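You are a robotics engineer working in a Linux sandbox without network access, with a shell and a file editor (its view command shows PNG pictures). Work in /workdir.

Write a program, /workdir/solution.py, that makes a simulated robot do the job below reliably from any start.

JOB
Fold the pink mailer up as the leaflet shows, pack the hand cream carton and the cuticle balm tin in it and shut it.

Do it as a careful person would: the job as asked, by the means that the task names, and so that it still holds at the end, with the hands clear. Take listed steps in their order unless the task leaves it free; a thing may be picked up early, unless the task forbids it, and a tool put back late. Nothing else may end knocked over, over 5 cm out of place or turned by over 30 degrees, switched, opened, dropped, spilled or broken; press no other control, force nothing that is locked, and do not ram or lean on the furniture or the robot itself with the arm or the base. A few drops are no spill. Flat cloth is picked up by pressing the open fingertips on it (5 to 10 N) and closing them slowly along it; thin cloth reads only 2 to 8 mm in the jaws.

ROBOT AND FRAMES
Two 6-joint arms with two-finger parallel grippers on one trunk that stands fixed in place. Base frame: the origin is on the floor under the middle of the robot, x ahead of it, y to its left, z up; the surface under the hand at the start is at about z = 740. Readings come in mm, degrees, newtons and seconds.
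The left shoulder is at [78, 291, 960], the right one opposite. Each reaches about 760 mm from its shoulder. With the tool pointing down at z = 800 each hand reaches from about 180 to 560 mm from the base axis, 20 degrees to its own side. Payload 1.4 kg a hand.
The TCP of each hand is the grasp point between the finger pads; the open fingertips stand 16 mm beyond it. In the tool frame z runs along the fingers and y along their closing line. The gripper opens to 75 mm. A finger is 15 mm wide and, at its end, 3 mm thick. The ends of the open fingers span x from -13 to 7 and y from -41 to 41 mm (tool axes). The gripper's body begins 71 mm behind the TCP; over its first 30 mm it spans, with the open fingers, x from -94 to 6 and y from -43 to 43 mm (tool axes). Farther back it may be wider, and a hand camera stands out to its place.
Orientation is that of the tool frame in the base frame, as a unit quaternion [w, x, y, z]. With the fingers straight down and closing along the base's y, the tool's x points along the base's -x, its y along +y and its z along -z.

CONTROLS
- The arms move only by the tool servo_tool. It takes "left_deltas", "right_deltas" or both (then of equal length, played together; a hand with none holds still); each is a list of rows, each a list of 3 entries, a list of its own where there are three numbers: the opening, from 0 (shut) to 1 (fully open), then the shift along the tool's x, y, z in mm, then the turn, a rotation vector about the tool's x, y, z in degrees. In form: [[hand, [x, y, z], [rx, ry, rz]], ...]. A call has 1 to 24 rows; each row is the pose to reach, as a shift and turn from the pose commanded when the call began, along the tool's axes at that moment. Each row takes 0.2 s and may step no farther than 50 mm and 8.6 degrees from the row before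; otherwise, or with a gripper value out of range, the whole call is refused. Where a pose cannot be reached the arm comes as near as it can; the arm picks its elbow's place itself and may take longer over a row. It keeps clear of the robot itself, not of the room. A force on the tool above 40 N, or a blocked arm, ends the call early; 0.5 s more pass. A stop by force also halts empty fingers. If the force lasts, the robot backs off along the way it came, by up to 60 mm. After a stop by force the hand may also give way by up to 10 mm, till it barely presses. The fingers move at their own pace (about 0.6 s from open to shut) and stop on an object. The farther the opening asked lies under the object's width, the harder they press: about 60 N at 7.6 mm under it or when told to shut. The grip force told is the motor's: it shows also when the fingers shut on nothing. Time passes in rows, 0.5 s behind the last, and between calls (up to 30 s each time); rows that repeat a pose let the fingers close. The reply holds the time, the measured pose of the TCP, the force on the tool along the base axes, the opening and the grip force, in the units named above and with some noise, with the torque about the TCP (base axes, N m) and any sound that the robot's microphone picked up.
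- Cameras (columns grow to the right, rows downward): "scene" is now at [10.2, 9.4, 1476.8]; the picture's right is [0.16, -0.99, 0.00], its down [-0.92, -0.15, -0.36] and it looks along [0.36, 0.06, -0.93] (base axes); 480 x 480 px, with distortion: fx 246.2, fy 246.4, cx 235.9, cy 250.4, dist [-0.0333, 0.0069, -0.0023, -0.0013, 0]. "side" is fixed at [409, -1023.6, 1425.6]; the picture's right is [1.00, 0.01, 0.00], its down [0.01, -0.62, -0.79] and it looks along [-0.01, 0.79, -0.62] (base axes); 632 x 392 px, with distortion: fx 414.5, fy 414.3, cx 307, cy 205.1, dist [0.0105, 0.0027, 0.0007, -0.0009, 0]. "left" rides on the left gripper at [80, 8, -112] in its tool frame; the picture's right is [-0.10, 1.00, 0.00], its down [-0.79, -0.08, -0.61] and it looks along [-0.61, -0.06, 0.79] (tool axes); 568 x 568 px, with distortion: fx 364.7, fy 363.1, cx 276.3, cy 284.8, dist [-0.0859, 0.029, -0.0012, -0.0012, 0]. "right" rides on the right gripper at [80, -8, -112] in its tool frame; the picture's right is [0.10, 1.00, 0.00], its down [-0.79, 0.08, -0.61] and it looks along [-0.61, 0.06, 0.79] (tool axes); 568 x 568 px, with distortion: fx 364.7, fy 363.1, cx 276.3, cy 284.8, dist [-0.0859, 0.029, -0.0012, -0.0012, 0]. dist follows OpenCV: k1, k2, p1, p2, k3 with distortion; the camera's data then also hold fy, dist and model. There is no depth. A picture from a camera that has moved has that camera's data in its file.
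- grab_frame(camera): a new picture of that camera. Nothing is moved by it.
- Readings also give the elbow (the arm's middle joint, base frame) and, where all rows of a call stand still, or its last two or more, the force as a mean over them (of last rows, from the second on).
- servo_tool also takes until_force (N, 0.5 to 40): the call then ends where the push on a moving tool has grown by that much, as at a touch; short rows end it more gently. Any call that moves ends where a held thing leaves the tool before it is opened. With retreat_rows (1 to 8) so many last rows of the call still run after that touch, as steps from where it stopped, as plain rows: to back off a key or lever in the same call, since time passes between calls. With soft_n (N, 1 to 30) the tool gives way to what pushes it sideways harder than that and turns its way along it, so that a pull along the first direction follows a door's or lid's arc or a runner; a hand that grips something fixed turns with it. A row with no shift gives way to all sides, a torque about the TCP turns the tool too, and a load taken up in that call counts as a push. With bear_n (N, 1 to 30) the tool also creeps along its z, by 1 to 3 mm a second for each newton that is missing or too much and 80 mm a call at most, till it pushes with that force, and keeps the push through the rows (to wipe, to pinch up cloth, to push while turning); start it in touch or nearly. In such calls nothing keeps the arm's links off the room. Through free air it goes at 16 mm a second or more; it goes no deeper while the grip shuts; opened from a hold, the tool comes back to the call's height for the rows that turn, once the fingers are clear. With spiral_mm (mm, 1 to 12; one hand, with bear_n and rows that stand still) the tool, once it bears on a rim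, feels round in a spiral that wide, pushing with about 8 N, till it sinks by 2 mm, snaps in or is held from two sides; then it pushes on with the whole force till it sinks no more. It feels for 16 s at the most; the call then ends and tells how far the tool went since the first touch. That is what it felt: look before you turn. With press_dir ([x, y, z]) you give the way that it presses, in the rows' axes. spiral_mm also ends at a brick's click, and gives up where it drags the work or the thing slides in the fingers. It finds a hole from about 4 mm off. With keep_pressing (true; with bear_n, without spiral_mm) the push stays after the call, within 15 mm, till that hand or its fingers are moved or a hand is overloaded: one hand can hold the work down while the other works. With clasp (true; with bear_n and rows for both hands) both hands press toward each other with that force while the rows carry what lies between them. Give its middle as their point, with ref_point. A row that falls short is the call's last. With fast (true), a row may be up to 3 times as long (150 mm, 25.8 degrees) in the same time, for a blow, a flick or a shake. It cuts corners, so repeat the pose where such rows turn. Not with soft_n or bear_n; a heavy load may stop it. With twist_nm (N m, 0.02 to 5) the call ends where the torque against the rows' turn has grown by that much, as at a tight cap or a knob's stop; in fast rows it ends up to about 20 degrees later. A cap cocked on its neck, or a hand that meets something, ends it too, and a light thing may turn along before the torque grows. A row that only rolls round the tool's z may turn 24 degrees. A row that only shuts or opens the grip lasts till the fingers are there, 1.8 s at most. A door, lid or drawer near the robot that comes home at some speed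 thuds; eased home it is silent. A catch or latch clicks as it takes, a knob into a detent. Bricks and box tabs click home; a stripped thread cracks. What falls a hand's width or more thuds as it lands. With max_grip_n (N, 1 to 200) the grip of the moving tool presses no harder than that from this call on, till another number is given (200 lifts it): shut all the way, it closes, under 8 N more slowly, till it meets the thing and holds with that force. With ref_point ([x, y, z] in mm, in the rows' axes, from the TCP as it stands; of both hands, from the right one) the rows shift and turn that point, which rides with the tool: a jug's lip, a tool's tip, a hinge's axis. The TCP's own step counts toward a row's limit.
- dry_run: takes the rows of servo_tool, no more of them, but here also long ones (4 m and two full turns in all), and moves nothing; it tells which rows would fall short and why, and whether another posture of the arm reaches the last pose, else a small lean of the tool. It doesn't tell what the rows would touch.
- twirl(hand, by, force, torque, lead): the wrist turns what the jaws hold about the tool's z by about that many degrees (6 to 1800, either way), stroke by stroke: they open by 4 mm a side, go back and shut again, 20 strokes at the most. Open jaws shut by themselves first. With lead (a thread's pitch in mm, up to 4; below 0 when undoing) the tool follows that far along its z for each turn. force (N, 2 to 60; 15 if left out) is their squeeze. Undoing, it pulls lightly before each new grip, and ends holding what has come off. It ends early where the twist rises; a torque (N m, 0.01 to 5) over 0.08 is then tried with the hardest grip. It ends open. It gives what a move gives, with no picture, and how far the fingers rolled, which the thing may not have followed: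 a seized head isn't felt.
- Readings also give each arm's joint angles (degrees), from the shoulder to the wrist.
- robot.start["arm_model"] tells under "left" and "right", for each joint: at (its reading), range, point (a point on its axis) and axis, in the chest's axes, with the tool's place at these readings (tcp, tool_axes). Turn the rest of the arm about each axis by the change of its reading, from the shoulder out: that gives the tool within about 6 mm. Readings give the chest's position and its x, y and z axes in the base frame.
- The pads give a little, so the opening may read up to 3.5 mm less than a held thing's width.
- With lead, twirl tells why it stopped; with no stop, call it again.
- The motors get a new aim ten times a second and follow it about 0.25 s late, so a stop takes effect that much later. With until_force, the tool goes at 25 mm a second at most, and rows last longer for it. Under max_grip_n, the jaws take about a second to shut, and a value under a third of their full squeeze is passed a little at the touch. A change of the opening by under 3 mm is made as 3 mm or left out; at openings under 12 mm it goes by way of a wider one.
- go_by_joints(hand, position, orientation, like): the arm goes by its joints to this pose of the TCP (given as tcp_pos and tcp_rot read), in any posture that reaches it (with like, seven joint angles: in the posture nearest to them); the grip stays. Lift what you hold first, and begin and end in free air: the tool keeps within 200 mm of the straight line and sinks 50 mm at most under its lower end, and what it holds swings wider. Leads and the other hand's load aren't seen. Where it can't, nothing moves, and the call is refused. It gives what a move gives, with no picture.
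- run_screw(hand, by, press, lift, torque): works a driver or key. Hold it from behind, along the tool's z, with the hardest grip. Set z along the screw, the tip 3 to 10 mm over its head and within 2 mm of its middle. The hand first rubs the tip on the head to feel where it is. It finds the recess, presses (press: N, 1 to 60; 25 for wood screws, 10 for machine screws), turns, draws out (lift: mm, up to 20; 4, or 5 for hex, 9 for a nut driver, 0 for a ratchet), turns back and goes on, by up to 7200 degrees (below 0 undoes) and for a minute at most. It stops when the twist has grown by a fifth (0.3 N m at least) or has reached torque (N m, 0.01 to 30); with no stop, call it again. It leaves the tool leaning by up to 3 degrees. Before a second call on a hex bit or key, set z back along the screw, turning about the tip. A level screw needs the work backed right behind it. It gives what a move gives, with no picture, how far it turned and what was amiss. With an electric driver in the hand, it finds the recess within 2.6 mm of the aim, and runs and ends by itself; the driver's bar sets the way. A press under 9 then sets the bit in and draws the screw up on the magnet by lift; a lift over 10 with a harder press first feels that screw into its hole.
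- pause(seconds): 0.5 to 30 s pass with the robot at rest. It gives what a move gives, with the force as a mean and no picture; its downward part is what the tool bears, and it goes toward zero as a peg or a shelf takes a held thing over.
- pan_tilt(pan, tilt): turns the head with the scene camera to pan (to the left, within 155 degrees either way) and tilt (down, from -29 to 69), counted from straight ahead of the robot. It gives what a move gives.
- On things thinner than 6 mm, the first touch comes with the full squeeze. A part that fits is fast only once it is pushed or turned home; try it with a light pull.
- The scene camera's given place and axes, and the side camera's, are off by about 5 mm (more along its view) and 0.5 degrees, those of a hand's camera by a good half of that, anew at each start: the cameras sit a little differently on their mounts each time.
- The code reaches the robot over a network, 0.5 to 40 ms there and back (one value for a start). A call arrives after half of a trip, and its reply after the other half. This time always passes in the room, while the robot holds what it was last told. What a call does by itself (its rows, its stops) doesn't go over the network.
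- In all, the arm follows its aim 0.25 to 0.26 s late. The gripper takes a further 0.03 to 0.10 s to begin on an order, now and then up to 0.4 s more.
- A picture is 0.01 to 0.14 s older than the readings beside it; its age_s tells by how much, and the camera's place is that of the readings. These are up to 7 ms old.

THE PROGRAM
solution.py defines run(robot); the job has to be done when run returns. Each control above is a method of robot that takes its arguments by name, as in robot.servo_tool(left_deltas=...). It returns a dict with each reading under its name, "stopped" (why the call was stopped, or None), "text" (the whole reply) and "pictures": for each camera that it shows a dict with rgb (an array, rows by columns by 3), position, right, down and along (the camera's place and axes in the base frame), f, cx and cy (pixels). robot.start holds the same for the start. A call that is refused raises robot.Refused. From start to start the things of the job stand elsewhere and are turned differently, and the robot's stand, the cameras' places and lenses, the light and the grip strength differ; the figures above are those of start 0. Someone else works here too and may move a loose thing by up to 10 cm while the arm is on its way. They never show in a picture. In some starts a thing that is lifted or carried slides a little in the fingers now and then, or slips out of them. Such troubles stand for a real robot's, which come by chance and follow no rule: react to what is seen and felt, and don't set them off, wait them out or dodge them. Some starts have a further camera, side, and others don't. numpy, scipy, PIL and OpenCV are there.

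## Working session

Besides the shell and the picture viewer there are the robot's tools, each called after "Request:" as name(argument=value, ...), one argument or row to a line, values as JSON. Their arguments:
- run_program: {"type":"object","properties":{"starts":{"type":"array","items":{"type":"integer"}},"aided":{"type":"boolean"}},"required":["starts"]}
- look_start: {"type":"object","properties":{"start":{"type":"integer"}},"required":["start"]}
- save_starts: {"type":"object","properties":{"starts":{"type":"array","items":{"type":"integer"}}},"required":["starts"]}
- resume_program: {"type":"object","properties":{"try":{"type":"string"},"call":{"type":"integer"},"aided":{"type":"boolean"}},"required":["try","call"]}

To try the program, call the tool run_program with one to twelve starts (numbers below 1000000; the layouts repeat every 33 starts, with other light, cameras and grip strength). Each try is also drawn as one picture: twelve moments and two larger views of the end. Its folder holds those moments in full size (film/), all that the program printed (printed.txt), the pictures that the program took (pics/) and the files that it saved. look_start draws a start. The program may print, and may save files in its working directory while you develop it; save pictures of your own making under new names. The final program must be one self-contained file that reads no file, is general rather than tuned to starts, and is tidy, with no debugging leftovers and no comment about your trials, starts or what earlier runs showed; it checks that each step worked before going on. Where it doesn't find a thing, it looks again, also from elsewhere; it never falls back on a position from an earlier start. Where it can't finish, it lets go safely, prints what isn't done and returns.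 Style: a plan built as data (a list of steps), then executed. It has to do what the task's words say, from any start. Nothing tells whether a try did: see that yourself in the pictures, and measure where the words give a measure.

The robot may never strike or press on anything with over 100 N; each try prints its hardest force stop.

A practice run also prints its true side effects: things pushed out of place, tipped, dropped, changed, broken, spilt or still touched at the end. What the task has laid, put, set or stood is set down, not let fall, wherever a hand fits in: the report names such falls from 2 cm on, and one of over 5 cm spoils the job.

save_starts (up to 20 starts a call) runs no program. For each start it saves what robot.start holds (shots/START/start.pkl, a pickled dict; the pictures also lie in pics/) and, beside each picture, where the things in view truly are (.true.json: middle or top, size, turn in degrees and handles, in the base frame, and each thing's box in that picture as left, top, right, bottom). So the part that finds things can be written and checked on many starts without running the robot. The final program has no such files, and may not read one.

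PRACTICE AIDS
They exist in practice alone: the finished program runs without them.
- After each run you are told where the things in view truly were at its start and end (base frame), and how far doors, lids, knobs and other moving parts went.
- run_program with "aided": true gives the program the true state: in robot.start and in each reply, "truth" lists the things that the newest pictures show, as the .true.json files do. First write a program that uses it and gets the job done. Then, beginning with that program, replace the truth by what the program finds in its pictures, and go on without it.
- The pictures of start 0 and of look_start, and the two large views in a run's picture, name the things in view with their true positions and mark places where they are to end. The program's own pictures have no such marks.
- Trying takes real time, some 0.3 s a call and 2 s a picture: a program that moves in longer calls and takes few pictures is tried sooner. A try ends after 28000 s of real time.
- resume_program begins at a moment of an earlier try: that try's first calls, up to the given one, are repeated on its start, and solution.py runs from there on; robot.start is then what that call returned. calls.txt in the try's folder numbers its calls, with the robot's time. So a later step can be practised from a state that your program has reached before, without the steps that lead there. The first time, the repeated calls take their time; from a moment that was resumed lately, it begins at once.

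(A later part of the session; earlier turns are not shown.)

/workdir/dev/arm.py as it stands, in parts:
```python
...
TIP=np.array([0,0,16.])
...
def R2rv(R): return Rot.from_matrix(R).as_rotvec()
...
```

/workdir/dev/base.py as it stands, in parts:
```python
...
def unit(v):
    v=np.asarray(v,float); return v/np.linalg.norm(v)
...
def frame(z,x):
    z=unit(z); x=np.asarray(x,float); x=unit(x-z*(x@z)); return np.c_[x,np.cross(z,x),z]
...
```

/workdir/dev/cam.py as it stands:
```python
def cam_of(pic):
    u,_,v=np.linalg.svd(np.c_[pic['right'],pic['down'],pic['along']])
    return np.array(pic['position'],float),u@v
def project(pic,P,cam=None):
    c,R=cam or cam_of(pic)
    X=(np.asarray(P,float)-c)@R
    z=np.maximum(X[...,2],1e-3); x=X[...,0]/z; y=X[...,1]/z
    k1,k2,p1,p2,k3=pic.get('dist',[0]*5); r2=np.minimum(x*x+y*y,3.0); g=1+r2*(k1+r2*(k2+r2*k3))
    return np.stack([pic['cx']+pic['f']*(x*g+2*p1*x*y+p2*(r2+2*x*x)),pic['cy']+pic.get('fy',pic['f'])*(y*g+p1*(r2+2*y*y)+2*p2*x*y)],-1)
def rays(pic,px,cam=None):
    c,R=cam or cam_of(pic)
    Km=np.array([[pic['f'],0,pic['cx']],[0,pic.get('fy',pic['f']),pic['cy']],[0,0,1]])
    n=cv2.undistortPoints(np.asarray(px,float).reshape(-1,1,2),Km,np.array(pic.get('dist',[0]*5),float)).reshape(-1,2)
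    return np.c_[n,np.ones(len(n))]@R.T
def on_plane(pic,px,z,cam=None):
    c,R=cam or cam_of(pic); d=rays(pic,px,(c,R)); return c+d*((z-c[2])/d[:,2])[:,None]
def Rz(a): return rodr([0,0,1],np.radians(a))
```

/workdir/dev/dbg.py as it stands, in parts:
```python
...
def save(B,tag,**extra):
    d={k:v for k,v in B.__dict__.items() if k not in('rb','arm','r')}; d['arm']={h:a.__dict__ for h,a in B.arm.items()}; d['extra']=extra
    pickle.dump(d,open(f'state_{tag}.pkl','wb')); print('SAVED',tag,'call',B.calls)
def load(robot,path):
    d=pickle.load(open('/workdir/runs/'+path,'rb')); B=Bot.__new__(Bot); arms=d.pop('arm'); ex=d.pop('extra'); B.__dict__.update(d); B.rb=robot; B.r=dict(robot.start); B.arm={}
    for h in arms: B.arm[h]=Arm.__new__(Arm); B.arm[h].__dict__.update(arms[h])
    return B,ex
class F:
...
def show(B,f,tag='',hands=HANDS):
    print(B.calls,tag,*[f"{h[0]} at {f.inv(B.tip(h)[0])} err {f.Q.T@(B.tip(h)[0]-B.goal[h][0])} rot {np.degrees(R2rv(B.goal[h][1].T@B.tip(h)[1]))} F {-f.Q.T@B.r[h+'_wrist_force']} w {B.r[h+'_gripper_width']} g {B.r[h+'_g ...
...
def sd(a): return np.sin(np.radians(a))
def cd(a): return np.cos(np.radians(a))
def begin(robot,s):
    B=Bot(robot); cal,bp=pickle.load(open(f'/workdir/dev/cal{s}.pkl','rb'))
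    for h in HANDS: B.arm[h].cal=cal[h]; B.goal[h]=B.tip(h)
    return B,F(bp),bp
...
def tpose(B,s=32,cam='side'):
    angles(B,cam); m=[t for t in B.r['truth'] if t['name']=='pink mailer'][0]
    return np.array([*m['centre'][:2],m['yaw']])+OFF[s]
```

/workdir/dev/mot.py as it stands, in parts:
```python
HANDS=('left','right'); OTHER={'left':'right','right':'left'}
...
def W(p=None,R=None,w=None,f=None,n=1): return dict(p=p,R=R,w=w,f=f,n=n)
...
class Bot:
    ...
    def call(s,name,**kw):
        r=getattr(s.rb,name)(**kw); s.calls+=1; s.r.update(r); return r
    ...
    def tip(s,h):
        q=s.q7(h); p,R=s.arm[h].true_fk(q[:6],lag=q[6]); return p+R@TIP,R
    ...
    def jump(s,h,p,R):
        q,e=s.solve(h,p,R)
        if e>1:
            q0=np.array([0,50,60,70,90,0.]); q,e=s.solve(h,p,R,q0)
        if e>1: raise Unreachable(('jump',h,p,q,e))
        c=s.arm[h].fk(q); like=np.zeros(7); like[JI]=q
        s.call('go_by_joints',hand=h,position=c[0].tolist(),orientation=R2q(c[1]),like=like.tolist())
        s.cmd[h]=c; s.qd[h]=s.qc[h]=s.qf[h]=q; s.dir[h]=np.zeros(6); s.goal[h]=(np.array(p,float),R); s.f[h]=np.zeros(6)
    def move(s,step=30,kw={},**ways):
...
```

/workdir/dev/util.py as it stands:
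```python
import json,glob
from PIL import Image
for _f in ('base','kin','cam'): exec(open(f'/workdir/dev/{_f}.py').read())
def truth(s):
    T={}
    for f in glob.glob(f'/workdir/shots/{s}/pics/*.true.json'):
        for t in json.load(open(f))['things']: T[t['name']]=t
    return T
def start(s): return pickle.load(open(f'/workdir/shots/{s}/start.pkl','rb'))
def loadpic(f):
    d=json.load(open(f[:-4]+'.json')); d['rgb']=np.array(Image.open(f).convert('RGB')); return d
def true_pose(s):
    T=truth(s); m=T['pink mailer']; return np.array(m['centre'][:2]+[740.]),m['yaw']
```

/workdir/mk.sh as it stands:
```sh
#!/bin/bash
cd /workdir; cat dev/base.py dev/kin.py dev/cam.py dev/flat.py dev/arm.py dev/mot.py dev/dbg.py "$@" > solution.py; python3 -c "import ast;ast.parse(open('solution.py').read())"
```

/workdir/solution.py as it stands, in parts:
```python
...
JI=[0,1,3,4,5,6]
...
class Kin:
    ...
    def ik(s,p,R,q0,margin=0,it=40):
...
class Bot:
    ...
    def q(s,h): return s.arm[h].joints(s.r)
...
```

Request:
run_program(
  starts=[32],
  aided=true,
)

```text
start 32: the program ran to its end; ended at 15 s after 9 calls; force stops 0; side effects: none; picture: runs/019_start32/film.png
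truly, at the start (base frame, mm): pink mailer middle [424.0, -33.0, 741.0], turned -81.0 degrees; hand cream carton middle [510.0, 248.0, 750.0], turned -178.0 degrees; pink mailer inside top [427.0, -32.0, 743.0], turned -81.0 degrees; cuticle balm tin middle [546.0, -325.0, 749.0], turned -139.0 degrees; pink mailer left inner wall middle [393.0, 159.0, 741.0], turned to 0.0 degrees (shut 90.0, open 0.0); pink mailer right inner wall middle [454.0, -224.0, 741.0], turned to 0.0 degrees (shut 90.0, open 0.0); pink mailer left wall top middle [399.0, 125.0, 741.0], turned to 0.0 degrees (shut 90.0, open 0.0); pink mailer right wall top middle [448.0, -191.0, 741.0], turned to 0.0 degrees (shut 90.0, open 0.0); pink mailer right front ear middle [356.0, -160.0, 741.0], turned to -0.0 degrees (shut 90.0, open 0.0)
truly, at the end (base frame, mm): pink mailer middle [370.0, -45.0, 741.0], turned -90.0 degrees; hand cream carton middle [510.0, 248.0, 750.0], turned -178.0 degrees; pink mailer inside top [374.0, -45.0, 743.0], turned -90.0 degrees; cuticle balm tin middle [546.0, -325.0, 749.0], turned -139.0 degrees; pink mailer back wall middle [458.0, -45.0, 741.0], turned to -0.0 degrees (shut 90.0, open 0.0); pink mailer left outer wall middle [370.0, 80.0, 742.0], turned to 0.0 degrees (shut 90.0, open 0.0); pink mailer front wall middle [282.0, -45.0, 742.0], turned to 0.2 degrees (shut 90.0, open 0.0); pink mailer left back ear middle [457.0, 70.0, 742.0], turned to 0.1 degrees (shut 90.0, open 0.0); pink mailer left wall top middle [370.0, 115.0, 742.0], turned to 0.0 degrees (shut 90.0, open 0.0); pink mailer left front ear middle [284.0, 70.0, 742.0], turned to 0.0 degrees (shut 90.0, open 0.0); pink mailer right outer wall middle [370.0, -170.0, 742.0], turned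 to 0.1 degrees (shut 90.0, open 0.0); pink mailer right back ear middle [457.0, -160.0, 742.0], turned to 0.3 degrees (shut 90.0, open 0.0); pink mailer lid middle [545.0, -45.0, 741.0], turned to -0.0 degrees (shut 90.0, open 0.0); pink mailer right front ear middle [284.0, -160.0, 742.0], turned to 0.0 degrees (shut 90.0, open 0.0); pink mailer left lid wing middle [545.0, 60.0, 742.0], turned to 0.1 degrees (shut 90.0, open 0.0); pink mailer left inner wall middle [370.0, 149.0, 742.0], turned to -0.0 degrees (shut 90.0, open 0.0)
truly, parts that move: pink mailer left inner wall turns from 90 (shut) to 0 (open) degrees: 0 at the start, 0 to 0 on the way, -0 at the end; pink mailer right inner wall turns from 90 (shut) to 0 (open) degrees: 0 at the start, 0 to 0 on the way, 0 at the end; pink mailer left wall top turns from 90 (shut) to 0 (open) degrees: 0 at the start, 0 to 0 on the way, 0 at the end; pink mailer right wall top turns from 90 (shut) to 0 (open) degrees: 0 at the start, 0 to 0 on the way, -0 at the end; pink mailer right front ear turns from 90 (shut) to 0 (open) degrees: -0 at the start, -0 to -0 on the way, 0 at the end; pink mailer left front ear turns from 90 (shut) to 0 (open) degrees: -0 at the start, -0 to -0 on the way, 0 at the end; pink mailer left outer wall turns from 90 (shut) to 0 (open) degrees: -0 at the start, -0 to 0.1 on the way, 0 at the end; pink mailer front wall turns from 90 (shut) to 0 (open) degrees: 0 at the start, 0 to 0.2 on the way, 0.2 at the end
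3 drag l at [338.4  -8.5   2.4] err [-10.3  -1.5  -0.6] rot [-0.6  2.3 -0.2] F [-6.8  0.  -9.4] w 74.9 g 0.1
5   TRUE [379.0, -49.0, 742.0] -80.0 0 {}
7 twist l at [395.  -26.1   2.4] err [  0.8 -15.   -0.6] rot [-0.2 -3.   1.2] F [ -3.8   4.2 -10.8] w 74.9 g 0.1
9   TRUE [370.0, -45.0, 741.0] -90.0 0 {}
[370.9 -40.2 -89.7]
SAVED a call 9
```

```bash
cd /workdir
cat >> dev/dbg.py <<'E'
BASE={'left':np.array([60,300.,0]),'right':np.array([60,-300.,0])}
def radial(h,p,lean=None):
    d=(np.asarray(p)-BASE[h])*[1,1,0]; r=np.linalg.norm(d); d/=r
    if lean is None: lean=max(10,(r-380)/4.5+5)
    return frame(d*sd(lean)-[0,0,cd(lean)],-d)
E
cat > dev/e1.py <<'E'
def run(robot):
    B,ex=load(robot,'019_start32/state_a.pkl'); bp=ex['bp']; f=F(bp)
    P=7; mu=.6
    pts={'left':(-116,-88,3),'right':(116,88,3)}
    for h in HANDS:
        p=f.P(*pts[h]); 
        if h=='left': B.move(left=[W(p+[0,0,40],radial(h,p),0)])
        else: B.jump(h,p+[0,0,40],radial(h,p))
    B.move(**{h:[W(f.P(*pts[h])+[0,0,4],w=0),W(f.P(*pts[h]),f=[0,0,-P])] for h in HANDS}); show(B,f,'down')
    goal=np.array([370,30,-180.]); ks=np.linspace(0,1,10)
    for k0,k1 in zip(ks[:-1],ks[1:]):
        f0=F(bp+(goal-bp)*k0); f1=F(bp+(goal-bp)*k1); ways={}
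        for h in HANDS:
            a,b=f0.P(*pts[h]),f1.P(*pts[h]); Fo=np.array([0,0,-P])+mu*P*unit(b-a)
            ways[h]=([W(f=Fo)] if k0==0 else [])+[W(b,radial(h,b),f=Fo)]
        B.move(step=15,**ways)
        if round(k1*9)%3==0: show(B,f1,'drag'); print(bp+(goal-bp)*k1,tpose(B))
    B.move(**{h:[W(*B.tip(h),f=[0,0,0]),W(B.tip(h)[0]+[0,0,40])] for h in HANDS})
    bp=tpose(B); save(B,'a',bp=bp)
E
./mk.sh dev/e1.py
```

```text
(no output)
```

Request:
resume_program(
  try="runs/019_start32",
  call=9,
  aided=true,
)

```text
start 32: the program ran to its end; ended at 31 s after 17 calls; force stops 0; side effects: none; picture: runs/020_start32/film.png
truly, at the start (base frame, mm): pink mailer middle [424.0, -33.0, 741.0], turned -81.0 degrees; hand cream carton middle [510.0, 248.0, 750.0], turned -178.0 degrees; pink mailer inside top [427.0, -32.0, 743.0], turned -81.0 degrees; cuticle balm tin middle [546.0, -325.0, 749.0], turned -139.0 degrees; pink mailer left inner wall middle [393.0, 159.0, 741.0], turned to 0.0 degrees (shut 90.0, open 0.0); pink mailer right inner wall middle [454.0, -224.0, 741.0], turned to 0.0 degrees (shut 90.0, open 0.0); pink mailer left wall top middle [399.0, 125.0, 741.0], turned to 0.0 degrees (shut 90.0, open 0.0); pink mailer right wall top middle [448.0, -191.0, 741.0], turned to 0.0 degrees (shut 90.0, open 0.0); pink mailer right front ear middle [356.0, -160.0, 741.0], turned to -0.0 degrees (shut 90.0, open 0.0)
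truly, at the end (base frame, mm): pink mailer middle [363.0, 8.0, 742.0], turned -162.0 degrees; hand cream carton middle [510.0, 248.0, 750.0], turned -178.0 degrees; cuticle balm tin middle [546.0, -325.0, 749.0], turned -139.0 degrees; pink mailer right outer wall middle [245.0, -32.0, 742.0], turned to -0.0 degrees (shut 90.0, open 0.0); pink mailer left front ear middle [445.0, 126.0, 742.0], turned to 0.0 degrees (shut 90.0, open 0.0); pink mailer right back ear middle [282.0, -111.0, 742.0], turned to 0.1 degrees (shut 90.0, open 0.0); pink mailer right wall top middle [212.0, -43.0, 742.0], turned to 0.2 degrees (shut 90.0, open 0.0); pink mailer left wall top middle [515.0, 58.0, 742.0], turned to 0.4 degrees (shut 90.0, open 0.0); pink mailer left outer wall middle [482.0, 47.0, 742.0], turned to -0.0 degrees (shut 90.0, open 0.0); pink mailer left inner wall middle [547.0, 69.0, 742.0], turned to -0.0 degrees (shut 90.0, open 0.0); pink mailer right inner wall middle [179.0, -54.0, 742.0], turned to 0.0 degrees (shut 90.0, open 0.0); pink mailer right front ear middle [227.0, 53.0, 742.0], turned to 0.1 degrees (shut 90.0, open 0.0); pink mailer right lid wing middle [319.0, -192.0, 742.0], turned to 0.2 degrees (shut 90.0, open 0.0); pink mailer back wall middle [391.0, -76.0, 742.0], turned to -0.0 degrees (shut 90.0, open 0.0); pink mailer left back ear middle [500.0, -38.0, 742.0], turned to 0.1 degrees (shut 90.0, open 0.0); pink mailer front wall middle [335.0, 91.0, 742.0], turned to 0.1 degrees (shut 90.0, open 0.0)
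truly, parts that move: pink mailer left inner wall turns from 90 (shut) to 0 (open) degrees: 0 at the start, 0 to 0 on the way, -0 at the end; pink mailer right inner wall turns from 90 (shut) to 0 (open) degrees: 0 at the start, 0 to 0 on the way, 0 at the end; pink mailer left wall top turns from 90 (shut) to 0 (open) degrees: 0 at the start, 0 to 0.4 on the way, 0.4 at the end; pink mailer right wall top turns from 90 (shut) to 0 (open) degrees: 0 at the start, 0 to 0.2 on the way, 0.2 at the end; pink mailer right front ear turns from 90 (shut) to 0 (open) degrees: -0 at the start, -0 to 0.1 on the way, 0.1 at the end; pink mailer left front ear turns from 90 (shut) to 0 (open) degrees: -0 at the start, -0.1 to -0 on the way, 0 at the end; pink mailer left outer wall turns from 90 (shut) to 0 (open) degrees: -0 at the start, -0 to 0.1 on the way, -0 at the end; pink mailer front wall turns from 90 (shut) to 0 (open) degrees: 0 at the start, 0 to 0.2 on the way, 0.1 at the end
12 down l at [-120.3  -89.8    3. ] err [-4.3 -1.8 -0. ] rot [-0.1  0.9 -0.1] F [  2.5   2.5 -11.3] w 0.0 g 43.2 r at [114.   82.1   3.7] err [-2.  -5.9  0.7] rot [-0.2  0.9 -0.5] F [-1.8  1.2 -9.7] w 0.0 g 37.2
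15 drag l at [-117.6  -86.4    3.6] err [-1.6  1.6  0.6] rot [-0.4 -0.5  0.3] F [-2.9  3.5 -6.9] w 0.0 g 43.0 r at [118.1  82.8   3.9] err [ 2.1 -5.2  0.9] rot [-1.   0.7  0.4] F [ 3.4 -3.7 -5.3] w 0.0 g 37.4
16   TRUE [368.0, -31.0, 741.0] -115.0 0 {}
[ 370.6  -16.8 -119.8] [ 368.9  -26.2 -114.7]
19 drag l at [-124.7  -81.     1.1] err [-8.7  7.  -1.9] rot [-0.5 -2.3 -0.2] F [-4.5  2.  -9. ] w 0.0 g 43.5 r at [115.7  84.3   4.1] err [-0.3 -3.7  1.1] rot [-1.1 -0.2  0.7] F [ 4.4 -3.5 -3. ] w 0.0 g 37.5
20   TRUE [364.0, -12.0, 741.0] -140.0 0 {}
[ 370.3    6.6 -149.9] [ 364.9   -7.2 -139.7]
  !! 23 ["right hand out of reach, approached as far as the arm can: row 3 (row 3: the arm would meet the robot's body; short by 8.0 mm and 2.0 degrees)"]
23 drag l at [-122.2  -84.5    3.8] err [-6.2  3.5  0.8] rot [ 0.1 -1.4 -0.2] F [ 0.   0.9 -5.7] w 0.0 g 42.8 r at [115.5  87.9   3.7] err [-0.5 -0.1  0.7] rot [-1.8 -0.6  2.3] F [ 0.7 -4.  -8.2] w 0.0 g 37.2
24   TRUE [363.0, 8.0, 741.0] -162.0 0 {}
[ 370.   30. -180.] [ 363.9   12.8 -161.7]
26   TRUE [363.0, 8.0, 742.0] -162.0 0 {}
SAVED a call 26
```

```bash
cd /workdir
cat > dev/e1.py <<'E'
import re
def run(robot):
    B=Bot(robot)
    def probe(h,a,b,R):
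        p0,R0=B.cmd[h]; rows=[]
        for p,Q in ((np.array(a)+[0,0,120],R),(a,R),(b,R)):
            rows.append([B.w[h]/75,(R0.T@(np.array(p)-Q@TIP-p0)).tolist(),np.degrees(R2rv(R0.T@Q)).tolist()])
        t=B.call('dry_run',**{h+'_deltas':rows})['text']; m=re.findall(r'row (\d): ([^;]*); short by ([\d.]+) mm and ([\d.]+)',t)
        return [(r,w[-14:],(np.array(b)+unit(np.array(a)-b)*float(d)).round().tolist(),g) for r,w,d,g in m] or t[:80]
    B.jump('left',[300,450,900],frame([0,0,-1],[-1,0,0])); B.jump('right',[350,-250,900],frame([0,0,-1],[-1,0,0]))
    for name,R in (('cam-x',frame([0,0,-1],[-1,0,0])),('cam-y',frame([0,0,-1],[0,-1,0])),('lean30',frame([.5,0,-.866],[-1,0,0])),('lean30cam-y',frame([.5,0,-.866],[0,-1,0])),('lean50',frame([.766,0,-.64],[-1,0,0])),('lean50cam-y',frame([.766,0,-.64],[0,-1,0]))):
        for z in (745,800,860): print(name,z,probe('right',[380,-70,z],[120,-70,z],R))
    B.move(left=[W(w=0,n=4)],right=[W(w=0)])
    for nl,Rl in (('L vert cam-x',frame([0,0,-1],[-1,0,0])),('L lean35 cam-x',frame([0,-sd(35),-cd(35)],[-1,0,0])),('L lean35 camup',frame([0,-sd(35),-cd(35)],[0,-1,0]))):
        try: B.jump('left',[370,40,790],Rl)
        except Exception as e: print(nl,e); continue
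        for nr,Rr in (('R vert cam-x',frame([0,0,-1],[-1,0,0])),('R 20',frame([0,sd(20),-cd(20)],[-1,0,0])),('R 35',frame([0,sd(35),-cd(35)],[-1,0,0])),('R 55',frame([0,sd(55),-cd(55)],[-1,0,0]))):
            print(nl,nr,probe('right',[370,-220,790],[370,60,790],Rr))
E
./mk.sh dev/e1.py
```

```text
(no output)
```

Request:
run_program(
  starts=[32],
  aided=true,
)

```text
start 32: the program ran to its end; ended at 8 s after 36 calls; force stops 0; side effects: none; picture: runs/021_start32/film.png
truly, at the start (base frame, mm): pink mailer middle [424.0, -33.0, 741.0], turned -81.0 degrees; hand cream carton middle [510.0, 248.0, 750.0], turned -178.0 degrees; pink mailer inside top [427.0, -32.0, 743.0], turned -81.0 degrees; cuticle balm tin middle [546.0, -325.0, 749.0], turned -139.0 degrees; pink mailer left inner wall middle [393.0, 159.0, 741.0], turned to 0.0 degrees (shut 90.0, open 0.0); pink mailer right inner wall middle [454.0, -224.0, 741.0], turned to 0.0 degrees (shut 90.0, open 0.0); pink mailer left wall top middle [399.0, 125.0, 741.0], turned to 0.0 degrees (shut 90.0, open 0.0); pink mailer right wall top middle [448.0, -191.0, 741.0], turned to 0.0 degrees (shut 90.0, open 0.0); pink mailer right front ear middle [356.0, -160.0, 741.0], turned to -0.0 degrees (shut 90.0, open 0.0)
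truly, at the end (base frame, mm): pink mailer middle [424.0, -33.0, 741.0], turned -81.0 degrees; hand cream carton middle [510.0, 248.0, 750.0], turned -178.0 degrees; pink mailer inside top [427.0, -32.0, 743.0], turned -81.0 degrees; cuticle balm tin middle [546.0, -325.0, 749.0], turned -139.0 degrees; pink mailer left front ear middle [320.0, 68.0, 741.0], turned to -0.0 degrees (shut 90.0, open 0.0); pink mailer left outer wall middle [404.0, 91.0, 741.0], turned to -0.0 degrees (shut 90.0, open 0.0); pink mailer left wall top middle [399.0, 125.0, 741.0], turned to 0.0 degrees (shut 90.0, open 0.0); pink mailer front wall middle [337.0, -46.0, 741.0], turned to 0.0 degrees (shut 90.0, open 0.0); pink mailer left inner wall middle [393.0, 159.0, 741.0], turned to 0.0 degrees (shut 90.0, open 0.0); pink mailer left back ear middle [491.0, 94.0, 741.0], turned to 0.0 degrees (shut 90.0, open 0.0); pink mailer back wall middle [511.0, -19.0, 741.0], turned to -0.0 degrees (shut 90.0, open 0.0); pink mailer right front ear middle [356.0, -160.0, 741.0], turned to -0.0 degrees (shut 90.0, open 0.0); pink mailer right inner wall middle [454.0, -224.0, 741.0], turned to 0.0 degrees (shut 90.0, open 0.0); pink mailer right wall top middle [448.0, -191.0, 741.0], turned to 0.0 degrees (shut 90.0, open 0.0); pink mailer right outer wall middle [443.0, -156.0, 741.0], turned to -0.0 degrees (shut 90.0, open 0.0); pink mailer left lid wing middle [580.0, 98.0, 741.0], turned to 0.0 degrees (shut 90.0, open 0.0)
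truly, parts that move: pink mailer left inner wall turns from 90 (shut) to 0 (open) degrees: 0 at the start, 0 to 0 on the way, 0 at the end; pink mailer right inner wall turns from 90 (shut) to 0 (open) degrees: 0 at the start, 0 to 0 on the way, 0 at the end; pink mailer left wall top turns from 90 (shut) to 0 (open) degrees: 0 at the start, 0 to 0 on the way, 0 at the end; pink mailer right wall top turns from 90 (shut) to 0 (open) degrees: 0 at the start, 0 to 0 on the way, 0 at the end; pink mailer right front ear turns from 90 (shut) to 0 (open) degrees: -0 at the start, -0 to -0 on the way, -0 at the end; pink mailer left outer wall turns from 90 (shut) to 0 (open) degrees: -0 at the start, -0 to -0 on the way, -0 at the end; pink mailer left front ear turns from 90 (shut) to 0 (open) degrees: -0 at the start, -0 to -0 on the way, -0 at the end; pink mailer left back ear turns from 90 (shut) to 0 (open) degrees: 0 at the start, 0 to 0 on the way, 0 at the end
cam-x 745 [('3', "e robot's body", [171.0, -70.0, 745.0], '0.0')]
cam-x 800 [('3', "e robot's body", [171.0, -70.0, 800.0], '0.0')]
cam-x 860 [('1', ' the shoulder)', [139.0, -70.0, 860.0], '0.0')]
cam-y 745 [('3', "e robot's body", [228.0, -70.0, 745.0], '0.0')]
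cam-y 800 [('3', "e robot's body", [223.0, -70.0, 800.0], '0.0')]
cam-y 860 [('1', ' the shoulder)', [133.0, -70.0, 860.0], '5.0')]
lean30 745 [('3', "e robot's body", [322.0, -70.0, 745.0], '0.0')]
lean30 800 [('3', "e robot's body", [205.0, -70.0, 800.0], '0.0')]
lean30 860 [('3', "e robot's body", [170.0, -70.0, 860.0], '0.0')]
lean30cam-y 745 [('3', "e robot's body", [262.0, -70.0, 745.0], '0.0')]
lean30cam-y 800 [('3', "e robot's body", [262.0, -70.0, 800.0], '0.0')]
lean30cam-y 860 [('3', "e robot's body", [215.0, -70.0, 860.0], '0.0')]
lean50 745 [('3', "e robot's body", [310.0, -70.0, 745.0], '0.0')]
lean50 800 [('3', "e robot's body", [337.0, -70.0, 800.0], '0.0')]
lean50 860 [('3', "e robot's body", [171.0, -70.0, 860.0], '0.0')]
lean50cam-y 745 [('3', "e robot's body", [341.0, -70.0, 745.0], '0.0')]
lean50cam-y 800 [('3', "e robot's body", [277.0, -70.0, 800.0], '0.0')]
lean50cam-y 860 [('3', "e robot's body", [259.0, -70.0, 860.0], '0.0')]
L vert cam-x R vert cam-x [('3', ' the other arm', [370.0, -107.0, 790.0], '0.0')]
L vert cam-x R 20 [('3', ' the other arm', [370.0, -45.0, 790.0], '0.0')]
L vert cam-x R 35 [('3', ' the other arm', [370.0, -1.0, 790.0], '0.0')]
L vert cam-x R 55 every row is in reach
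L lean35 cam-x R vert cam-x [('3', ' the other arm', [370.0, 6.0, 790.0], '0.0')]
L lean35 cam-x R 20 every row is in reach
L lean35 cam-x R 35 every row is in reach
L lean35 cam-x R 55 every row is in reach
L lean35 camup R vert cam-x every row is in reach
L lean35 camup R 20 every row is in reach
L lean35 camup R 35 every row is in reach
L lean35 camup R 55 every row is in reach
```

```bash
cd /workdir
python3 - <<'E'
s=open('/workdir/dev/dbg.py').read()
s=s[:s.index('BASE=')]
open('/workdir/dev/dbg.py','w').write(s)
E
cat > dev/act.py <<'E'
BASE={'left':np.array([60,300.,0]),'right':np.array([60,-300.,0])}; SIDE={'left':1,'right':-1}
WRIST=np.array([-44,0,-160.])
def reach(h,p): return np.linalg.norm((np.asarray(p)-BASE[h])[:2])
def radial(h,p,lean=None):
    d=unit((np.asarray(p)-BASE[h])*[1,1,0])
    if lean is None: lean=max(0,(reach(h,p)-400)/5+5)
    return frame(d*sd(lean)-[0,0,cd(lean)],-d)
def wrap(a): return (a+180)%360-180
DRAG_SPOTS=[(s*u,v,3) for s in (1,-1) for u,v in ((116,-88),(116,88),(125,0),(190,0),(106,183))]+[(0,255,3)]
def plan_drag(now,goal,edge=230):
    best=None; d=goal-now
    path=[F(now+d*t) for t in np.linspace(0,1,21)]
    for a in DRAG_SPOTS:
        for b in DRAG_SPOTS:
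            if np.linalg.norm(np.subtract(a,b))<220: continue
            n=0; worst=0
            for f in path:
                P={'left':f.P(*a),'right':f.P(*b)}
                if P['left'][1]-P['right'][1]<120 or any(not 220<reach(h,p)<570 or p[0]<edge or p[1]*SIDE[h]<-80 for h,p in P.items()): break
                if np.linalg.norm(np.subtract(*[p+radial(h,p)@WRIST for h,p in P.items()]))<175: break
                n+=1; worst=max(worst,*[abs(reach(h,p)-350) for h,p in P.items()])
            if n>1 and (best is None or n-worst/150>best[0]): best=(n-worst/150,(n-1)/20,{'left':a,'right':b})
    return best[1:]
def drag(B,now,goal,P=7,mu=.6):
    goal=now+(goal-now)*1.18; part,spots=plan_drag(now,goal); d=(goal-now)*part; f=F(now); print('drag',part,spots)
    B.move(**{h:[W(f.P(*a)+[0,0,40],radial(h,f.P(*a)),0),W(f.P(*a)+[0,0,4]),W(f.P(*a),f=[0,0,-P])] for h,a in spots.items()})
    ts=np.linspace(0,1,2+int(abs(d[2])/10)); ways={h:[] for h in HANDS}
    for t0,t1 in zip(ts,ts[1:]):
        for h,s in spots.items():
            a,b=F(now+d*t0).P(*s),F(now+d*t1).P(*s); push=np.array([0,0,-P])+mu*P*(b-a)/(np.linalg.norm(b-a)+2)
            ways[h]+=[W(f=push)]*(t0==0)+[W(b,radial(h,b),f=push)]
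    B.move(step=15,**ways)
    B.move(**{h:[W(B.tip(h)[0],f=[0,0,0]),W(B.tip(h)[0]+[0,0,40])] for h in HANDS})
E
sed -i 's#dev/dbg.py "\$@"#dev/dbg.py dev/act.py "$@"#' mk.sh
cat > dev/e1.py <<'E'
def run(robot):
    B,f,bp=begin(robot,32)
    for h in HANDS: p=[330,SIDE[h]*200,850]; B.jump(h,p,radial(h,p))
    goal=np.array([350,70,-180.])
    for k in range(4):
        goal[2]=bp[2]+wrap(goal[2]-bp[2])
        if np.abs(goal-bp).max()<6: break
        drag(B,bp,goal); bp=tpose(B)
    save(B,'a',bp=bp)
E
./mk.sh dev/e1.py
```

```text
(no output)
```

Request:
run_program(
  starts=[32],
  aided=true,
)

```text
start 32: the program crashed; ended at 6 s after 3 calls; force stops 0; side effects: ac box left front ear is still touched; ac box right back ear is still touched; picture: runs/022_start32/film.png
truly, at the start (base frame, mm): pink mailer middle [424.0, -33.0, 741.0], turned -81.0 degrees; hand cream carton middle [510.0, 248.0, 750.0], turned -178.0 degrees; pink mailer inside top [427.0, -32.0, 743.0], turned -81.0 degrees; cuticle balm tin middle [546.0, -325.0, 749.0], turned -139.0 degrees; pink mailer left inner wall middle [393.0, 159.0, 741.0], turned to 0.0 degrees (shut 90.0, open 0.0); pink mailer right inner wall middle [454.0, -224.0, 741.0], turned to 0.0 degrees (shut 90.0, open 0.0); pink mailer left wall top middle [399.0, 125.0, 741.0], turned to 0.0 degrees (shut 90.0, open 0.0); pink mailer right wall top middle [448.0, -191.0, 741.0], turned to 0.0 degrees (shut 90.0, open 0.0); pink mailer right front ear middle [356.0, -160.0, 741.0], turned to -0.0 degrees (shut 90.0, open 0.0)
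truly, at the end (base frame, mm): pink mailer middle [424.0, -33.0, 741.0], turned -81.0 degrees; hand cream carton middle [510.0, 248.0, 750.0], turned -178.0 degrees; pink mailer inside top [427.0, -32.0, 743.0], turned -81.0 degrees; cuticle balm tin middle [546.0, -325.0, 749.0], turned -139.0 degrees; pink mailer left front ear middle [320.0, 68.0, 741.0], turned to -0.1 degrees (shut 90.0, open 0.0); pink mailer right back ear middle [527.0, -133.0, 741.0], turned to -0.1 degrees (shut 90.0, open 0.0); pink mailer right outer wall middle [443.0, -156.0, 742.0], turned to 0.0 degrees (shut 90.0, open 0.0); pink mailer left outer wall middle [404.0, 91.0, 742.0], turned to 0.0 degrees (shut 90.0, open 0.0); pink mailer right wall top middle [448.0, -191.0, 742.0], turned to -0.0 degrees (shut 90.0, open 0.0); pink mailer right lid wing middle [613.0, -109.0, 742.0], turned to 0.0 degrees (shut 90.0, open 0.0); pink mailer left wall top middle [399.0, 125.0, 742.0], turned to -0.0 degrees (shut 90.0, open 0.0); pink mailer right inner wall middle [454.0, -224.0, 742.0], turned to -0.0 degrees (shut 90.0, open 0.0); pink mailer back wall middle [511.0, -19.0, 741.0], turned to -0.0 degrees (shut 90.0, open 0.0); pink mailer left inner wall middle [393.0, 159.0, 742.0], turned to -0.0 degrees (shut 90.0, open 0.0); pink mailer front wall middle [337.0, -46.0, 741.0], turned to 0.0 degrees (shut 90.0, open 0.0); pink mailer lid middle [596.0, -6.0, 741.0], turned to 0.0 degrees (shut 90.0, open 0.0)
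truly, parts that move: pink mailer left inner wall turns from 90 (shut) to 0 (open) degrees: 0 at the start, 0 to 0 on the way, -0 at the end; pink mailer right inner wall turns from 90 (shut) to 0 (open) degrees: 0 at the start, 0 to 0 on the way, -0 at the end; pink mailer left wall top turns from 90 (shut) to 0 (open) degrees: 0 at the start, 0 to 0 on the way, -0 at the end; pink mailer right wall top turns from 90 (shut) to 0 (open) degrees: 0 at the start, 0 to 0 on the way, -0 at the end; pink mailer right front ear turns from 90 (shut) to 0 (open) degrees: -0 at the start, -0 to -0 on the way, -0 at the end; pink mailer left outer wall turns from 90 (shut) to 0 (open) degrees: -0 at the start, -0 to -0 on the way, 0 at the end; pink mailer left front ear turns from 90 (shut) to 0 (open) degrees: -0 at the start, -0.1 to -0 on the way, -0.1 at the end; pink mailer left back ear turns from 90 (shut) to 0 (open) degrees: 0 at the start, 0 to 0 on the way, 0 at the end
drag 0.85 {'left': (-116, -88, 3), 'right': (116, 88, 3)}
Traceback (most recent call last):
  File "solution.py", line 305, in run
    drag(B,bp,goal); bp=tpose(B)
    ~~~~^^^^^^^^^^^
  File "solution.py", line 295, in drag
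    ways[h]+=[W(f=push)]*(t0==0)+[W(b,radial(h,b),f=push)]
             ~~~~~~~~~~~^^~~~~~~
TypeError: can't multiply sequence by non-int of type 'numpy.bool'
```

```bash
cd /workdir; sed -i 's/\[W(f=push)\]\*(t0==0)/[W(f=push)]*int(t0==0)/' dev/act.py
cat > fake.py <<'E'
# kinematic dry check of solution.py: python3 fake.py START [statefile]
import sys,pickle,os,numpy as np
G={}; exec(open('/workdir/solution.py').read(),G); os.makedirs('/tmp/fk',exist_ok=True); os.chdir('/tmp/fk')
st=pickle.load(open(f'/workdir/shots/{sys.argv[1]}/start.pkl','rb')); JI=G['JI']
class R:
    class Refused(Exception): pass
    def __init__(s):
        s.start=st; s.K={h:G['Kin'](st,h) for h in ('left','right')}; s.r=dict(st); s.r.update(text='',stopped=None); s.n=0; s.seen=set()
        s.q={h:np.array(st[h+'_joint angles'])[JI] for h in s.K}; s.c={h:G['pose'](st,h) for h in s.K}; s.t=0
        if len(sys.argv)>2:
            d=pickle.load(open('/workdir/runs/'+sys.argv[2],'rb')); s.q=dict(d['qc']); s.c=dict(d['cmd']); s.n=d['calls']; s.out(); s.n-=1; s.start=dict(s.r)
    def out(s):
        s.n+=1
        for h in s.K:
            p,Q=s.c[h]; j=np.zeros(7); j[JI]=s.q[h]; s.r.update({h+'_tcp_pos':list(p),h+'_tcp_rot':G['R2q'](Q),h+'_joint angles':list(j)})
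        return dict(s.r)
    def check(s):
        c=[p+Q@[-44,0,-144] for p,Q in s.c.values()]; d=np.linalg.norm(c[0]-c[1])
        if d<150 and (s.n,'h') not in s.seen: s.seen.add((s.n,'h')); print('   ## hands close',s.n+1,round(d))
        for h,(p,Q) in s.c.items():
            pts=[[80+a,b,-112+c] for a in (-20,20) for b in (-20,20) for c in(-20,20)]+[[a,b,c] for a in (-94,6) for b in (-62,62) for c in (-71,-100)]+[[a,b,-200] for a in (-84,-4) for b in (-40,40)]
            X=p+np.array(pts)@Q.T
            if ((X[:,0]<165)&(X[:,2]<850)).any() and (s.n,'p') not in s.seen: s.seen.add((s.n,'p')); print('   ## platform',s.n+1,h)
            if (X[:,2]<735).any() and (s.n,'t') not in s.seen: s.seen.add((s.n,'t')); print('   ## body in table',s.n+1,h,X[:,2].min())
    def servo_tool(s,**k):
        c0=dict(s.c); n=len(k.get('left_deltas') or k['right_deltas']); assert n<=24; s.t+=.2*n+.5
        for i in range(n):
            for h in s.K:
                if h+'_deltas' not in k: continue
                g,d,r=k[h+'_deltas'][i]; p,Q=c0[h]; new=(p+Q@d,Q@G['rv2R'](np.radians(r)))
                a=np.degrees(np.linalg.norm(G['R2rv'](s.c[h][1].T@new[1]))); l=np.linalg.norm(new[0]-s.c[h][0])
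                if l>50 or a>8.6: print('   ## step',s.n+1,h,i,l,a)
                s.c[h]=new; s.q[h]=s.K[h].ik(*new,s.q[h])[0]; s.r[h+'_gripper_width']=g*75 if g>0 else s.r[h+'_gripper_width']*.93
            s.check()
        return s.out()
    def go_by_joints(s,hand,position,orientation,like):
        s.c[hand]=(np.array(position),G['q2R'](orientation)); s.q[hand]=np.array(like)[JI]; s.check(); s.t+=2; return s.out()
    def __getattr__(s,n): return lambda **k:s.out()
def tp(B,*a,**k):
    B.call('pause'); return G.get('FAKE_POSE',np.array([350,70,-180.])).copy()
G['tpose']=tp; G['angles']=lambda B,*c:(B.call('pause'),{})[1]; G['show']=lambda *a,**k:None; G['FAKE']=True
r=R(); G['run'](r); print('fake ok, calls',r.n,'time',round(r.t))
E
cat > go.sh <<'E'
#!/bin/bash
cd /workdir; ./mk.sh dev/e1.py && python3 fake.py "$@" 2>&1 | tail -n 25
E
chmod +x go.sh; ./go.sh 32
```

```text
drag 0.85 {'left': (-116, -88, 3), 'right': (116, 88, 3)}
  !! 3 ['']
  !! 4 ['']
   ## platform 5 right
  !! 5 ['']
   ## platform 6 right
  !! 6 ['']
SAVED a call 7
fake ok, calls 7 time 15
```

Request:
run_program(
  starts=[32],
  aided=true,
)

```text
start 32: the program ran to its end; ended at 20 s after 11 calls; force stops 0; side effects: none; picture: runs/023_start32/film.png
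truly, at the start (base frame, mm): pink mailer middle [424.0, -33.0, 741.0], turned -81.0 degrees; hand cream carton middle [510.0, 248.0, 750.0], turned -178.0 degrees; pink mailer inside top [427.0, -32.0, 743.0], turned -81.0 degrees; cuticle balm tin middle [546.0, -325.0, 749.0], turned -139.0 degrees; pink mailer left inner wall middle [393.0, 159.0, 741.0], turned to 0.0 degrees (shut 90.0, open 0.0); pink mailer right inner wall middle [454.0, -224.0, 741.0], turned to 0.0 degrees (shut 90.0, open 0.0); pink mailer left wall top middle [399.0, 125.0, 741.0], turned to 0.0 degrees (shut 90.0, open 0.0); pink mailer right wall top middle [448.0, -191.0, 741.0], turned to 0.0 degrees (shut 90.0, open 0.0); pink mailer right front ear middle [356.0, -160.0, 741.0], turned to -0.0 degrees (shut 90.0, open 0.0)
truly, at the end (base frame, mm): pink mailer middle [351.0, 63.0, 742.0], turned -179.0 degrees; hand cream carton middle [510.0, 248.0, 750.0], turned -178.0 degrees; pink mailer inside top [351.0, 59.0, 743.0], turned -179.0 degrees; cuticle balm tin middle [546.0, -325.0, 749.0], turned -139.0 degrees; pink mailer left front ear middle [464.0, 152.0, 742.0], turned to -0.0 degrees (shut 90.0, open 0.0); pink mailer right back ear middle [237.0, -25.0, 741.0], turned to -0.0 degrees (shut 90.0, open 0.0); pink mailer right outer wall middle [226.0, 62.0, 742.0], turned to 0.0 degrees (shut 90.0, open 0.0); pink mailer right wall top middle [191.0, 61.0, 742.0], turned to 0.3 degrees (shut 90.0, open 0.0); pink mailer left outer wall middle [476.0, 65.0, 742.0], turned to 0.0 degrees (shut 90.0, open 0.0); pink mailer left wall top middle [510.0, 66.0, 742.0], turned to 0.0 degrees (shut 90.0, open 0.0); pink mailer right inner wall middle [156.0, 61.0, 742.0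], turned to -0.0 degrees (shut 90.0, open 0.0); pink mailer right lid wing middle [248.0, -113.0, 742.0], turned to 0.1 degrees (shut 90.0, open 0.0); pink mailer left inner wall middle [545.0, 66.0, 742.0], turned to -0.0 degrees (shut 90.0, open 0.0); pink mailer back wall middle [352.0, -25.0, 742.0], turned to 0.0 degrees (shut 90.0, open 0.0); pink mailer front wall middle [349.0, 151.0, 742.0], turned to -0.0 degrees (shut 90.0, open 0.0); pink mailer right front ear middle [234.0, 148.0, 742.0], turned to 0.1 degrees (shut 90.0, open 0.0)
truly, parts that move: pink mailer left inner wall turns from 90 (shut) to 0 (open) degrees: 0 at the start, 0 to 0 on the way, -0 at the end; pink mailer right inner wall turns from 90 (shut) to 0 (open) degrees: 0 at the start, 0 to 0 on the way, -0 at the end; pink mailer left wall top turns from 90 (shut) to 0 (open) degrees: 0 at the start, 0 to 0 on the way, 0 at the end; pink mailer right wall top turns from 90 (shut) to 0 (open) degrees: 0 at the start, 0 to 0.3 on the way, 0.3 at the end; pink mailer right front ear turns from 90 (shut) to 0 (open) degrees: -0 at the start, -0 to 0.1 on the way, 0.1 at the end; pink mailer left outer wall turns from 90 (shut) to 0 (open) degrees: -0 at the start, -0 to -0 on the way, 0 at the end; pink mailer left front ear turns from 90 (shut) to 0 (open) degrees: -0 at the start, -0.1 to -0 on the way, -0 at the end; pink mailer left back ear turns from 90 (shut) to 0 (open) degrees: 0 at the start, 0 to 0 on the way, 0 at the end
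drag 0.85 {'left': (-116, -88, 3), 'right': (116, 88, 3)}
7   TRUE [344.0, 43.0, 742.0] -162.0 0 {}
drag 1.0 {'left': (-116, -88, 3), 'right': (116, 88, 3)}
11   TRUE [351.0, 63.0, 742.0] -179.0 0 {}
SAVED a call 11
```

```bash
cd /workdir; cat dev/t5.py dev/t6.py; sed -n '/^def run/,$p' runs/006_start32/solution.py
```

```text
exec(open('dev/util.py').read()); exec(open('dev/flat.py').read()); exec(open('dev/arm.py').read())
np.set_printoptions(precision=2)
out=pickle.load(open('dev/pnp.pkl','rb'))
for s in (32,1,18):
    st=start(s); c,a=true_pose(s); arms={h:Arm(st,h) for h in ('left','right')}; Q=Rz(a).T; Q6=np.kron(np.eye(2),Q); views=[]
    for ss,h,r,c0,cam,n,nn,med,H in out:
        if ss!=s or n<100 or n<.7*nn: continue
        p,R=pose(r,h); q=arms[h].joints(r); qc=arms[h].ik(*r['cmd'],q)[0]; views.append((h,np.r_[q,np.clip((qc-q)[0]/.15,-1,1)],(R.T@(c0[0]-p),R.T@c0[1]),(Q@(cam[0]-c),Q@cam[1]),Q6@H@Q6.T,0))
    poses,e=calibrate(arms,views,[[c[0],c[1],a]])
    print(s,poses-[c[0],c[1],a],'rms',np.sqrt((e**2).mean(0)),'max',np.abs(e).max(0))
    for h in arms: y=arms[h].cal; print('   off',y[:6],'cam',y[24:],'\n     g',y[6:12],'play',y[12:18],'base',y[18:24])
    pickle.dump(({h:arms[h].cal for h in arms},poses[0]),open(f'dev/cal{s}.pkl','wb'))
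exec(open('dev/util.py').read()); exec(open('dev/arm.py').read())
Y,X=np.meshgrid(np.arange(700,-700,-5.),np.arange(1000,50,-5.)); G=np.stack([X,Y,0*X+740],-1)
W=Image.new('RGB',(280*6,190*6))
for s in range(33):
    p=start(s)['pictures']['scene']; px=project(p,G).astype(np.float32); im=cv2.remap(p['rgb'],px[...,0],px[...,1],cv2.INTER_LINEAR)
    for x in (200,300,400,500,600): cv2.line(im,(0,(1000-x)//5),(280 if x in(300,) else 15,(1000-x)//5),(0,0,255),1)
    cv2.line(im,(140,0),(140,190),(0,0,255),1); cv2.putText(im,str(s),(3,15),0,.5,(0,0,0),2)
    W.paste(Image.fromarray(im),(s%6*280,s//6*190))
W.save('v.png')
K=Kin(start(32),'right')
print('tip z=745; lean range (deg; + = tip outward) by radius, for camera inward / sideways / outward')
for r in range(200,701,50):
    o=[]
    for x in ([-1,0,0],[0,1,0]):
        ok=[]
        for l in range(-60,91,5):
            R=rodr([0,1,0],-np.radians(l))@frame([0,0,-1],x); q,e=K.ik(np.array([60+r,-300,745])-R@TIP,R,[0,50,70,50,90,-80*x[1]],2)
            if e<1: ok.append(l)
        o.append((min(ok),max(ok)) if ok else None)
    print(r,o)
def run(robot):
    B=Bot(robot); D=frame([0,0,-1],[-1,0,0]); rng=np.random.default_rng(int(robot.start['left_tcp_pos'][0]*10))
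    T={t['name']:t for t in robot.start['truth']}; c=np.array(T['pink mailer']['centre']); a=T['pink mailer']['yaw']
    mid=c+Rz(a)@[0,60,0]
    log=[];t0=time.time()
    for h,sg in (('left',1),('right',-1)): B.goj(h,[250,sg*480,950],Rz(sg*30)@D)
    for h,sg in (('left',1),('right',-1)):
        K=B.K[h]; B.goj(h,[330,sg*100,900],D); q=B.q(h); n=0
        while n<26:
            R=Rot.from_rotvec(np.radians(np.r_[rng.uniform(-40,40,2),0])).as_matrix()@Rz(rng.uniform(-120,120))@D
            p=np.r_[c[:2]+rng.uniform(-150,150,2),rng.uniform(820,920)]
            cam=p+R@CAM_AT; al=R@unit([-.25,0,1]); hit=cam+al*(740-cam[2])/al[2]
            if np.linalg.norm(hit-mid)>110 or p[0]<280: continue
            q1,e=K.ik(p,R,q,8)
            if e>.1 or abs(q1[5]-q[5])>100: continue
            p0,R0=B.cmd[h]; ok=True;qq=q
            for f in np.linspace(0,1,6)[1:]:
                qq,e=K.ik(p0+(p-p0)*f,R0@Rot.from_rotvec(f*Rot.from_matrix(R0.T@R).as_rotvec()).as_matrix(),qq,8); ok&=e<.1
            if not ok: continue
            q=q1; n+=1
            B.move(h,p,R,g=0); log.append((h,B.cmd[h],{k:v for k,v in B.r.items() if k!='pictures'},None))
            for k in range(2):
                B.move(h,B.cmd[h][0]+rng.normal(0,4,3),n=2); log.append((h,B.cmd[h],{k:v for k,v in B.r.items() if k!='pictures'},None))
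            r=B.upd(robot.grab_frame(camera=h)); log.append((h,B.cmd[h],{k:v for k,v in B.r.items() if k!='pictures'},r['pictures'][h]))
        B.goj(h,[250,sg*480,950],Rz(sg*30)@D)
    print(time.time()-t0)
    pickle.dump((robot.start,log),open('log.pkl','wb'))
```

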